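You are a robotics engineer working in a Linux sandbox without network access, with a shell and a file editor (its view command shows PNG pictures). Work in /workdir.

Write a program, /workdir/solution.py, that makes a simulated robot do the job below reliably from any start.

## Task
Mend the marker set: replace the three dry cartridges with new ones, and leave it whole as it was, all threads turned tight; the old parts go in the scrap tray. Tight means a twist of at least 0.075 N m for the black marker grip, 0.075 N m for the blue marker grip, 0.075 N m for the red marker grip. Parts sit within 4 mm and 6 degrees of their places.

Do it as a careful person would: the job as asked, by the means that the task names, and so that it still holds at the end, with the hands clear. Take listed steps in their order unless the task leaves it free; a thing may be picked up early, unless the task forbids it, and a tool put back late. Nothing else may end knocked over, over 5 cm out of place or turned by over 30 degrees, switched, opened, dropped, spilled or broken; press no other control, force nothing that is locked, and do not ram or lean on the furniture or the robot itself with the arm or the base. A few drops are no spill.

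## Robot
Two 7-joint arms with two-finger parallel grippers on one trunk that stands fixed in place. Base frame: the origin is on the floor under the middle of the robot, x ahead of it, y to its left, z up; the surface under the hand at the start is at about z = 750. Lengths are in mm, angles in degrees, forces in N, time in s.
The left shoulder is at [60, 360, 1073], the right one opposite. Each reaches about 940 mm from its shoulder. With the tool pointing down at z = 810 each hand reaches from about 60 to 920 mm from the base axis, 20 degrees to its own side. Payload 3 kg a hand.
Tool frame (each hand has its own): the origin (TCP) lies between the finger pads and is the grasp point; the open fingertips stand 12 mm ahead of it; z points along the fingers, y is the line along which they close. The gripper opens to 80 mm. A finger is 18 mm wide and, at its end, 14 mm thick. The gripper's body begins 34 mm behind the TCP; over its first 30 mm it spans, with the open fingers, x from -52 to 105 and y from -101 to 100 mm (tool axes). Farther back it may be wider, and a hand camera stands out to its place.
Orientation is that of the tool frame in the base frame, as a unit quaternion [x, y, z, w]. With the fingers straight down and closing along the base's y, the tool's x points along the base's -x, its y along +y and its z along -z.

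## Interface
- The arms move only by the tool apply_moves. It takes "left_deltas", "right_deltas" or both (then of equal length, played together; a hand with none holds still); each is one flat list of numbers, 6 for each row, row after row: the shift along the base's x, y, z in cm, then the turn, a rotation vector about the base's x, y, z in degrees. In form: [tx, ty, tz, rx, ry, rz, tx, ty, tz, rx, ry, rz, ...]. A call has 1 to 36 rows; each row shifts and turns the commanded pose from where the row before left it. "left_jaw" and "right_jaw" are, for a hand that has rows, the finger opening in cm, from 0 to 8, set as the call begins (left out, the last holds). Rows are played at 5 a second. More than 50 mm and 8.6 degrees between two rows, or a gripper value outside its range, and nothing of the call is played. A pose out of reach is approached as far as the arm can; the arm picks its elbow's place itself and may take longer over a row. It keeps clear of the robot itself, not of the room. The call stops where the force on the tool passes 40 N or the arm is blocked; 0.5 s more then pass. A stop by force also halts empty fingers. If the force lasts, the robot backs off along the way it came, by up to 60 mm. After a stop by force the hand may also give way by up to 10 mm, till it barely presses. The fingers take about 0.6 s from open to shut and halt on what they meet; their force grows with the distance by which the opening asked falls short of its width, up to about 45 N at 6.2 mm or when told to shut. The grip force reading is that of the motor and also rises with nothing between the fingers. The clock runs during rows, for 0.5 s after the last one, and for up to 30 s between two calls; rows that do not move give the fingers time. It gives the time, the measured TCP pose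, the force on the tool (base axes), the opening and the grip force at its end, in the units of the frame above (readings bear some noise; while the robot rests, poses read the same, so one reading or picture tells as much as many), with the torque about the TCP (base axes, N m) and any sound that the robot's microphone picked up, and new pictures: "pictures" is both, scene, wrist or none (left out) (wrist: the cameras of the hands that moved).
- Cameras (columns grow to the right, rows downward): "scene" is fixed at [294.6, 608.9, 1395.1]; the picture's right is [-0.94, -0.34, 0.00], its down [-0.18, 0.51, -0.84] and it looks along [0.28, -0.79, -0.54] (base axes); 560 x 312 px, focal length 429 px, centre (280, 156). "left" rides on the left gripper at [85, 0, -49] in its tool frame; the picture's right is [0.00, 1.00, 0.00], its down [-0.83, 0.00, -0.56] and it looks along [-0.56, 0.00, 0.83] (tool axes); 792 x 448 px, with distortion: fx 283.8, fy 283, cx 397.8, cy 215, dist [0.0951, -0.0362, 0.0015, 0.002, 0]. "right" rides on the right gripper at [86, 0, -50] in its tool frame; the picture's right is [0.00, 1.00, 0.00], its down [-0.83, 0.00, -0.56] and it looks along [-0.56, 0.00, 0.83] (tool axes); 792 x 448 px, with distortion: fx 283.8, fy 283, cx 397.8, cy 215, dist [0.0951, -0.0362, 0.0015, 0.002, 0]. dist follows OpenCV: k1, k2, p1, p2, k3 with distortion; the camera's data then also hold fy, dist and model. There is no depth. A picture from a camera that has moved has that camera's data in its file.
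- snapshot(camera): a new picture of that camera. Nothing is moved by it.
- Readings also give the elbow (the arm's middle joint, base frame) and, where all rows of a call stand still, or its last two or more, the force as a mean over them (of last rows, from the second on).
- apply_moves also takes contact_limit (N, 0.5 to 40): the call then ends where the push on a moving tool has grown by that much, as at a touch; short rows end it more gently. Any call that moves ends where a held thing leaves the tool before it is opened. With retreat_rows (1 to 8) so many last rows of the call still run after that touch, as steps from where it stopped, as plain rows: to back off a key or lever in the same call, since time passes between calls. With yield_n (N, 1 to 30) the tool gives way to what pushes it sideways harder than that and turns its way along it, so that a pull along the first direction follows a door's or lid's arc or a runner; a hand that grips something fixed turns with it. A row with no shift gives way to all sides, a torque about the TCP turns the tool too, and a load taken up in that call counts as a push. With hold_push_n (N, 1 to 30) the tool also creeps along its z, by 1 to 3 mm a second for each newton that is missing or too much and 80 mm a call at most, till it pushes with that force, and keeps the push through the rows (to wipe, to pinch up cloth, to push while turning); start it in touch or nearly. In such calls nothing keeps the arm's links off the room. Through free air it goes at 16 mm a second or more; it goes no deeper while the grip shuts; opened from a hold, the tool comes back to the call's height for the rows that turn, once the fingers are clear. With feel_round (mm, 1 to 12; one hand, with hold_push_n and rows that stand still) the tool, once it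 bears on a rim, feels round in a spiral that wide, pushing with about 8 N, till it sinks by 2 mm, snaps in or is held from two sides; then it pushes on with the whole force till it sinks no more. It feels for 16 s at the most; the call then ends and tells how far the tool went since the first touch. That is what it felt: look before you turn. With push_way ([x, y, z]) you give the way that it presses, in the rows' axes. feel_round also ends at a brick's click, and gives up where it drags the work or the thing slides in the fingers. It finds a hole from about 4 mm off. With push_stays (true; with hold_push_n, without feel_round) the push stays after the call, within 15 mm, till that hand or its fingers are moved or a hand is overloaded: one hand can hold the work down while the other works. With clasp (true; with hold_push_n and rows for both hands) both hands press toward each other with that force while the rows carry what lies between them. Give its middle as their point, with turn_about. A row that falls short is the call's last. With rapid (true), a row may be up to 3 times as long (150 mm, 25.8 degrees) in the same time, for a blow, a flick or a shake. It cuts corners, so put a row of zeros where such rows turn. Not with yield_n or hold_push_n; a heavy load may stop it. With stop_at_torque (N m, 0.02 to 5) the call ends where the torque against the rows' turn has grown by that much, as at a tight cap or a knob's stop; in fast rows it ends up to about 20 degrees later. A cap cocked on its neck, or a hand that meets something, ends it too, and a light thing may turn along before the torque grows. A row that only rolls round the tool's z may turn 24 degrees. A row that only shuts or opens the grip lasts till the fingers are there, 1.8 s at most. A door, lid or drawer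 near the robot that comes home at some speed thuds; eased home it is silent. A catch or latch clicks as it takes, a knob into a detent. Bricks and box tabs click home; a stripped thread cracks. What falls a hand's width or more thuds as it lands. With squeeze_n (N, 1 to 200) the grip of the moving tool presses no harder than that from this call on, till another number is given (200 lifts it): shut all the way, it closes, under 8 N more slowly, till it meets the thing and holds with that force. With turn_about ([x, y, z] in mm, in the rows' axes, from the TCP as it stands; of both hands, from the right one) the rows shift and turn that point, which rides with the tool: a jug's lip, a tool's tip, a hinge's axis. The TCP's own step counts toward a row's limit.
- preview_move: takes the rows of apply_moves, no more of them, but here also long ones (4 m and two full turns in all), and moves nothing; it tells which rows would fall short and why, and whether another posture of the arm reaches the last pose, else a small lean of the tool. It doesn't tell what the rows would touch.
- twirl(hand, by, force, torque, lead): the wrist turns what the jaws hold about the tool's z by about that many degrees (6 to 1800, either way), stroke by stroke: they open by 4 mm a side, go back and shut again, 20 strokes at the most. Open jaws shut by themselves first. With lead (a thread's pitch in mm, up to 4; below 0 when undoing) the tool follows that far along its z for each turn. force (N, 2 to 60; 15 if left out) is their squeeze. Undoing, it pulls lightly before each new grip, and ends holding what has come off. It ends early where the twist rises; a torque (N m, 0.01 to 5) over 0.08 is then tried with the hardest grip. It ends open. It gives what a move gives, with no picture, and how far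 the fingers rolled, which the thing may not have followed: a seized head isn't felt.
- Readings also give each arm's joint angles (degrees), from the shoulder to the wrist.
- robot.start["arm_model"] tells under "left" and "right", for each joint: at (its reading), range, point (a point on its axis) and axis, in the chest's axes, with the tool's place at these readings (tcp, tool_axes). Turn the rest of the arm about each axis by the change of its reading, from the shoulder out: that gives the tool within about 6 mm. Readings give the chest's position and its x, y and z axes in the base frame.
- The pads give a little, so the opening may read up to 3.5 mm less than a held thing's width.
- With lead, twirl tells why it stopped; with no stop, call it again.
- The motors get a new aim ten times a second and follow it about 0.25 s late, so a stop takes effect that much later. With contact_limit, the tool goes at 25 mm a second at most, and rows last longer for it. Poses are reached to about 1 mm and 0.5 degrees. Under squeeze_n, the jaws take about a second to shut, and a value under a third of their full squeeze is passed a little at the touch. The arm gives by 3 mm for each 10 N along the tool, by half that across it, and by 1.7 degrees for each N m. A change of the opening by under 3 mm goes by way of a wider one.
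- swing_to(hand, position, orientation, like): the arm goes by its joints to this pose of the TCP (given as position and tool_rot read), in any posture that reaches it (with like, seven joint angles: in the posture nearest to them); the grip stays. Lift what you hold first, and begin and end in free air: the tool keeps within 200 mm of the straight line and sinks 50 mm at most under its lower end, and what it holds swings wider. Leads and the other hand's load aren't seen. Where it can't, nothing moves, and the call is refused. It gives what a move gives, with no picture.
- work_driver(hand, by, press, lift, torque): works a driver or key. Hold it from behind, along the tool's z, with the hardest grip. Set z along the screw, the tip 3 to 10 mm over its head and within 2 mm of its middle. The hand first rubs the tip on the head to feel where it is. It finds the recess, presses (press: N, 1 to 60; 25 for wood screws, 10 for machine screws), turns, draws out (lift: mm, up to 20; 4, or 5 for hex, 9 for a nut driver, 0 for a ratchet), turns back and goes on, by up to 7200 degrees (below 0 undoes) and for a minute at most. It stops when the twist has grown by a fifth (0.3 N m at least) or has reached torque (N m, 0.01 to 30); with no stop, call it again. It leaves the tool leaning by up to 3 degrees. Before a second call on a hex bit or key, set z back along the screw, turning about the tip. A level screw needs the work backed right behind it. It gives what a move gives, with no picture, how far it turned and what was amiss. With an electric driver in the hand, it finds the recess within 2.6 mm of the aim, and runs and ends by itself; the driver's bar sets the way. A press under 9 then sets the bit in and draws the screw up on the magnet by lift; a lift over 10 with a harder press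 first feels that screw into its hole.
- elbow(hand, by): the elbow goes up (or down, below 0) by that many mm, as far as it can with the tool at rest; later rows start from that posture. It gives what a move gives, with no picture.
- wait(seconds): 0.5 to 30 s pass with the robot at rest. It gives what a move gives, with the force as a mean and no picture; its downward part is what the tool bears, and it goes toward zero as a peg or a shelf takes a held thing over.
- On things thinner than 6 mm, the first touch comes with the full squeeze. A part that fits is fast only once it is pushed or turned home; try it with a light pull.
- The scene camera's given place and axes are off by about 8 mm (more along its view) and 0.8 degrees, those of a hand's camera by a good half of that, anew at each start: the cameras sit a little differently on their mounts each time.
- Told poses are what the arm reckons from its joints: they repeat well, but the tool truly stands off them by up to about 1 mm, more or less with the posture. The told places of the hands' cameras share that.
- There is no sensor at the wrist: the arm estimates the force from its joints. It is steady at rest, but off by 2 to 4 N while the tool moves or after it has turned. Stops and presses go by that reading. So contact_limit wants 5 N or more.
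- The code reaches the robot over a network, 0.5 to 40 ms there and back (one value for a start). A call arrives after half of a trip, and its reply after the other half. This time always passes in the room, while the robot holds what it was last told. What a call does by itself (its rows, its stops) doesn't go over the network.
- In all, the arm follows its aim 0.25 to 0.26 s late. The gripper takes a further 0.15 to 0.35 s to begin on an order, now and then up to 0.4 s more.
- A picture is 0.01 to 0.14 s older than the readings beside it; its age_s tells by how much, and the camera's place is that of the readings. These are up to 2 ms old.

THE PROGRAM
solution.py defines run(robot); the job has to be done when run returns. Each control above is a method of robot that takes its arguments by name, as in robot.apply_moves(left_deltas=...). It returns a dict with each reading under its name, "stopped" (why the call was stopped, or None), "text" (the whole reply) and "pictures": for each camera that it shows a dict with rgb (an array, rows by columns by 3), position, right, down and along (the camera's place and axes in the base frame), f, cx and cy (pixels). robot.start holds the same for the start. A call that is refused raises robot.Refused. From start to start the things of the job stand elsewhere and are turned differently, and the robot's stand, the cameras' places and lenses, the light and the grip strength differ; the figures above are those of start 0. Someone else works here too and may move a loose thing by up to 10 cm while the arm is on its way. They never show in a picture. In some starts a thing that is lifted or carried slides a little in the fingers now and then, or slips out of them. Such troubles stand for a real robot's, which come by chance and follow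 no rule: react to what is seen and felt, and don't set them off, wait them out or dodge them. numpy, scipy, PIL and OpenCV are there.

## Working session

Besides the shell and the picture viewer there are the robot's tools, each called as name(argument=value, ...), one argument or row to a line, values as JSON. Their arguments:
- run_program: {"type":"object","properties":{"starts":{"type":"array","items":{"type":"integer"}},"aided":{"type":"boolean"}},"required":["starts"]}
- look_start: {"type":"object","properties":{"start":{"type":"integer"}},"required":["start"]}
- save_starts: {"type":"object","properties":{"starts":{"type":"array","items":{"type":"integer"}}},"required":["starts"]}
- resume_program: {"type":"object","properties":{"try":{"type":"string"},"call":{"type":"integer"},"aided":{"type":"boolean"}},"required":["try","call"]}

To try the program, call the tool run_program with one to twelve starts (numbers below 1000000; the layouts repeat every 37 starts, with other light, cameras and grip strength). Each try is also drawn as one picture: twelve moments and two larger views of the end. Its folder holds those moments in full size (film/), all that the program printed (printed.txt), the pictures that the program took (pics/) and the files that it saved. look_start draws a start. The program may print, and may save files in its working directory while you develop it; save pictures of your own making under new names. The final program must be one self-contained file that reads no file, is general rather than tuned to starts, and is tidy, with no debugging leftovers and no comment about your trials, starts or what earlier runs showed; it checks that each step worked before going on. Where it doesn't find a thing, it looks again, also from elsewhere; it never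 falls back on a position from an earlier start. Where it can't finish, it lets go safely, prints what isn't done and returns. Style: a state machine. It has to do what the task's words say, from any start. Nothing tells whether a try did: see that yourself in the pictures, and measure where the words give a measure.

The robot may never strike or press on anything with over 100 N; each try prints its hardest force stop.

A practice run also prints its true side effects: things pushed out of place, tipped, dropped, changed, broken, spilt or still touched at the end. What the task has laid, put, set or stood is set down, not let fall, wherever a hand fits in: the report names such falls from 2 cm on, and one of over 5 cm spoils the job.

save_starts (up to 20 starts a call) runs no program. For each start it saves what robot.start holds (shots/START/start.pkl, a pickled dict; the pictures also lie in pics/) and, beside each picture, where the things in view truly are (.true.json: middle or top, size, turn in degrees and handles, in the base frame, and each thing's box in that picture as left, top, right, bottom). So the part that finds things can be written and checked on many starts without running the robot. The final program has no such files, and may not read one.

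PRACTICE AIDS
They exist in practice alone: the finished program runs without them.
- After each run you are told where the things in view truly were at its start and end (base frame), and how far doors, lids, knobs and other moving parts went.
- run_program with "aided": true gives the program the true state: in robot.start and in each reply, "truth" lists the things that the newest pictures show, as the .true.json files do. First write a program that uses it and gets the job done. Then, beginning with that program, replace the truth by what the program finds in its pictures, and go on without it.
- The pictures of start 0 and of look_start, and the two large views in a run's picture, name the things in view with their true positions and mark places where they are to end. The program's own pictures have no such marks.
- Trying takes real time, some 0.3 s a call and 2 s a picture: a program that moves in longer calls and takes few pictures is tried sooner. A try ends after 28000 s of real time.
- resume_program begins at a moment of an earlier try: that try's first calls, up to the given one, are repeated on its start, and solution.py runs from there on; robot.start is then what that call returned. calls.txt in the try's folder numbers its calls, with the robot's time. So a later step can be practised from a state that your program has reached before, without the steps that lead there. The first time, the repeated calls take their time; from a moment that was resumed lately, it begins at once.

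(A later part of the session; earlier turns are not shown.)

View /workdir/v/a.png

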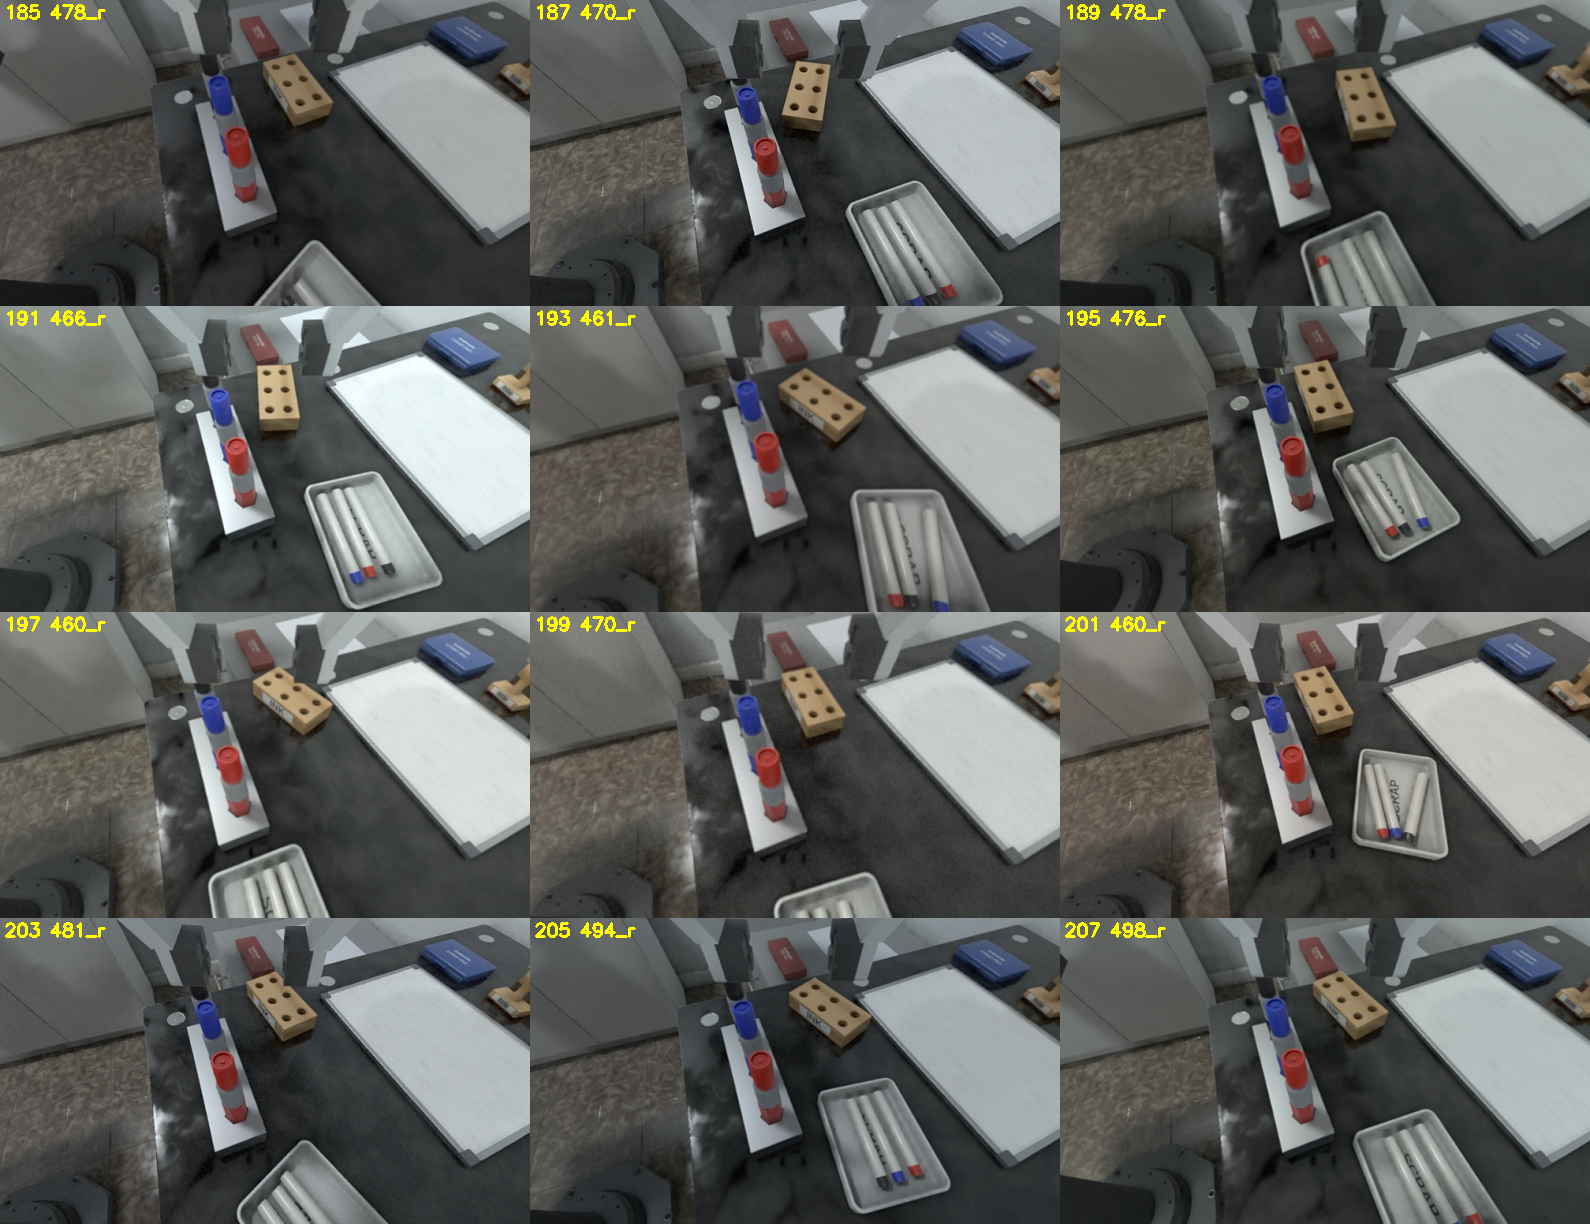

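View /workdir/v/c.png

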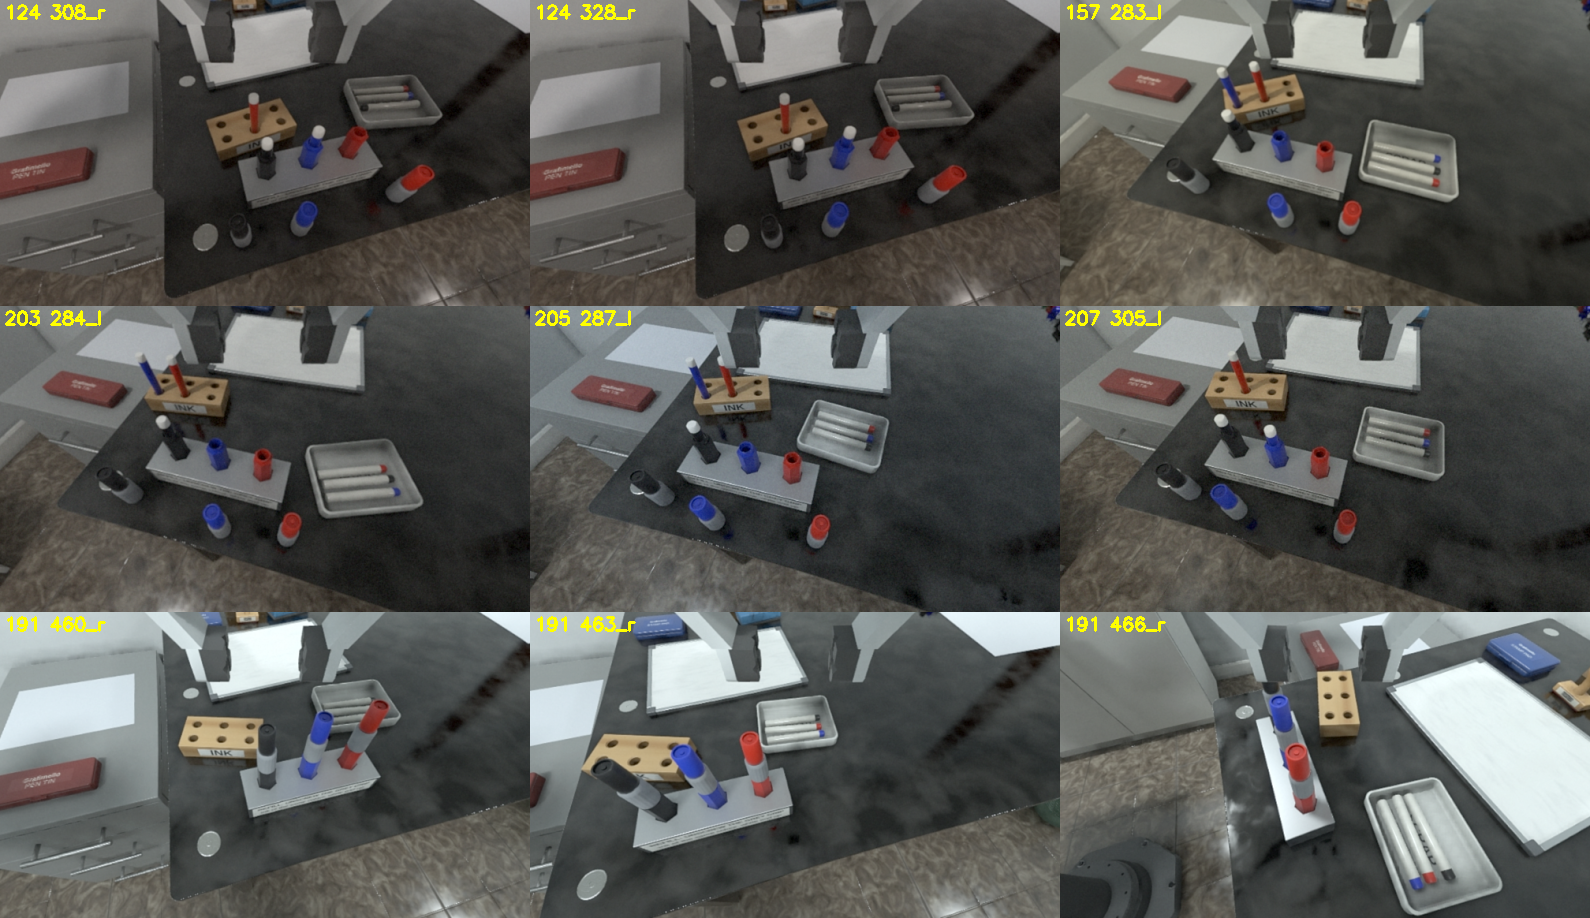

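```bash
cd /workdir && md5sum solution.py runs/030_start185/solution.py runs/028_start73/solution.py && grep -nE "^(import|from) " solution.py && echo "-- file access / aids / trial talk:" && grep -nEi "[^._a-z]open\(|pickle|truth|imread|imwrite|np\.load|debug|start [0-9]|trial|earlier run" solution.py; echo "-- prints:"; grep -n "print(" solution.py; python3 -m py_compile solution.py && echo compiled
```

```text
3e7382c7623582540d17343518781fca  solution.py
3e7382c7623582540d17343518781fca  runs/030_start185/solution.py
3e7382c7623582540d17343518781fca  runs/028_start73/solution.py
7:from collections import Counter, namedtuple
8:from contextlib import suppress
9:from enum import Enum
10:from itertools import permutations, product
12:import cv2
13:import numpy as np
14:from scipy.spatial.transform import Rotation
-- file access / aids / trial talk:
295:    def open(self, opening):
-- prints:
1332:                print(f"{state.name.lower()}: {trouble}")
1719:            print(f"{marker.colour} marker: {', '.join(undone) or 'mended'}")
compiled
```

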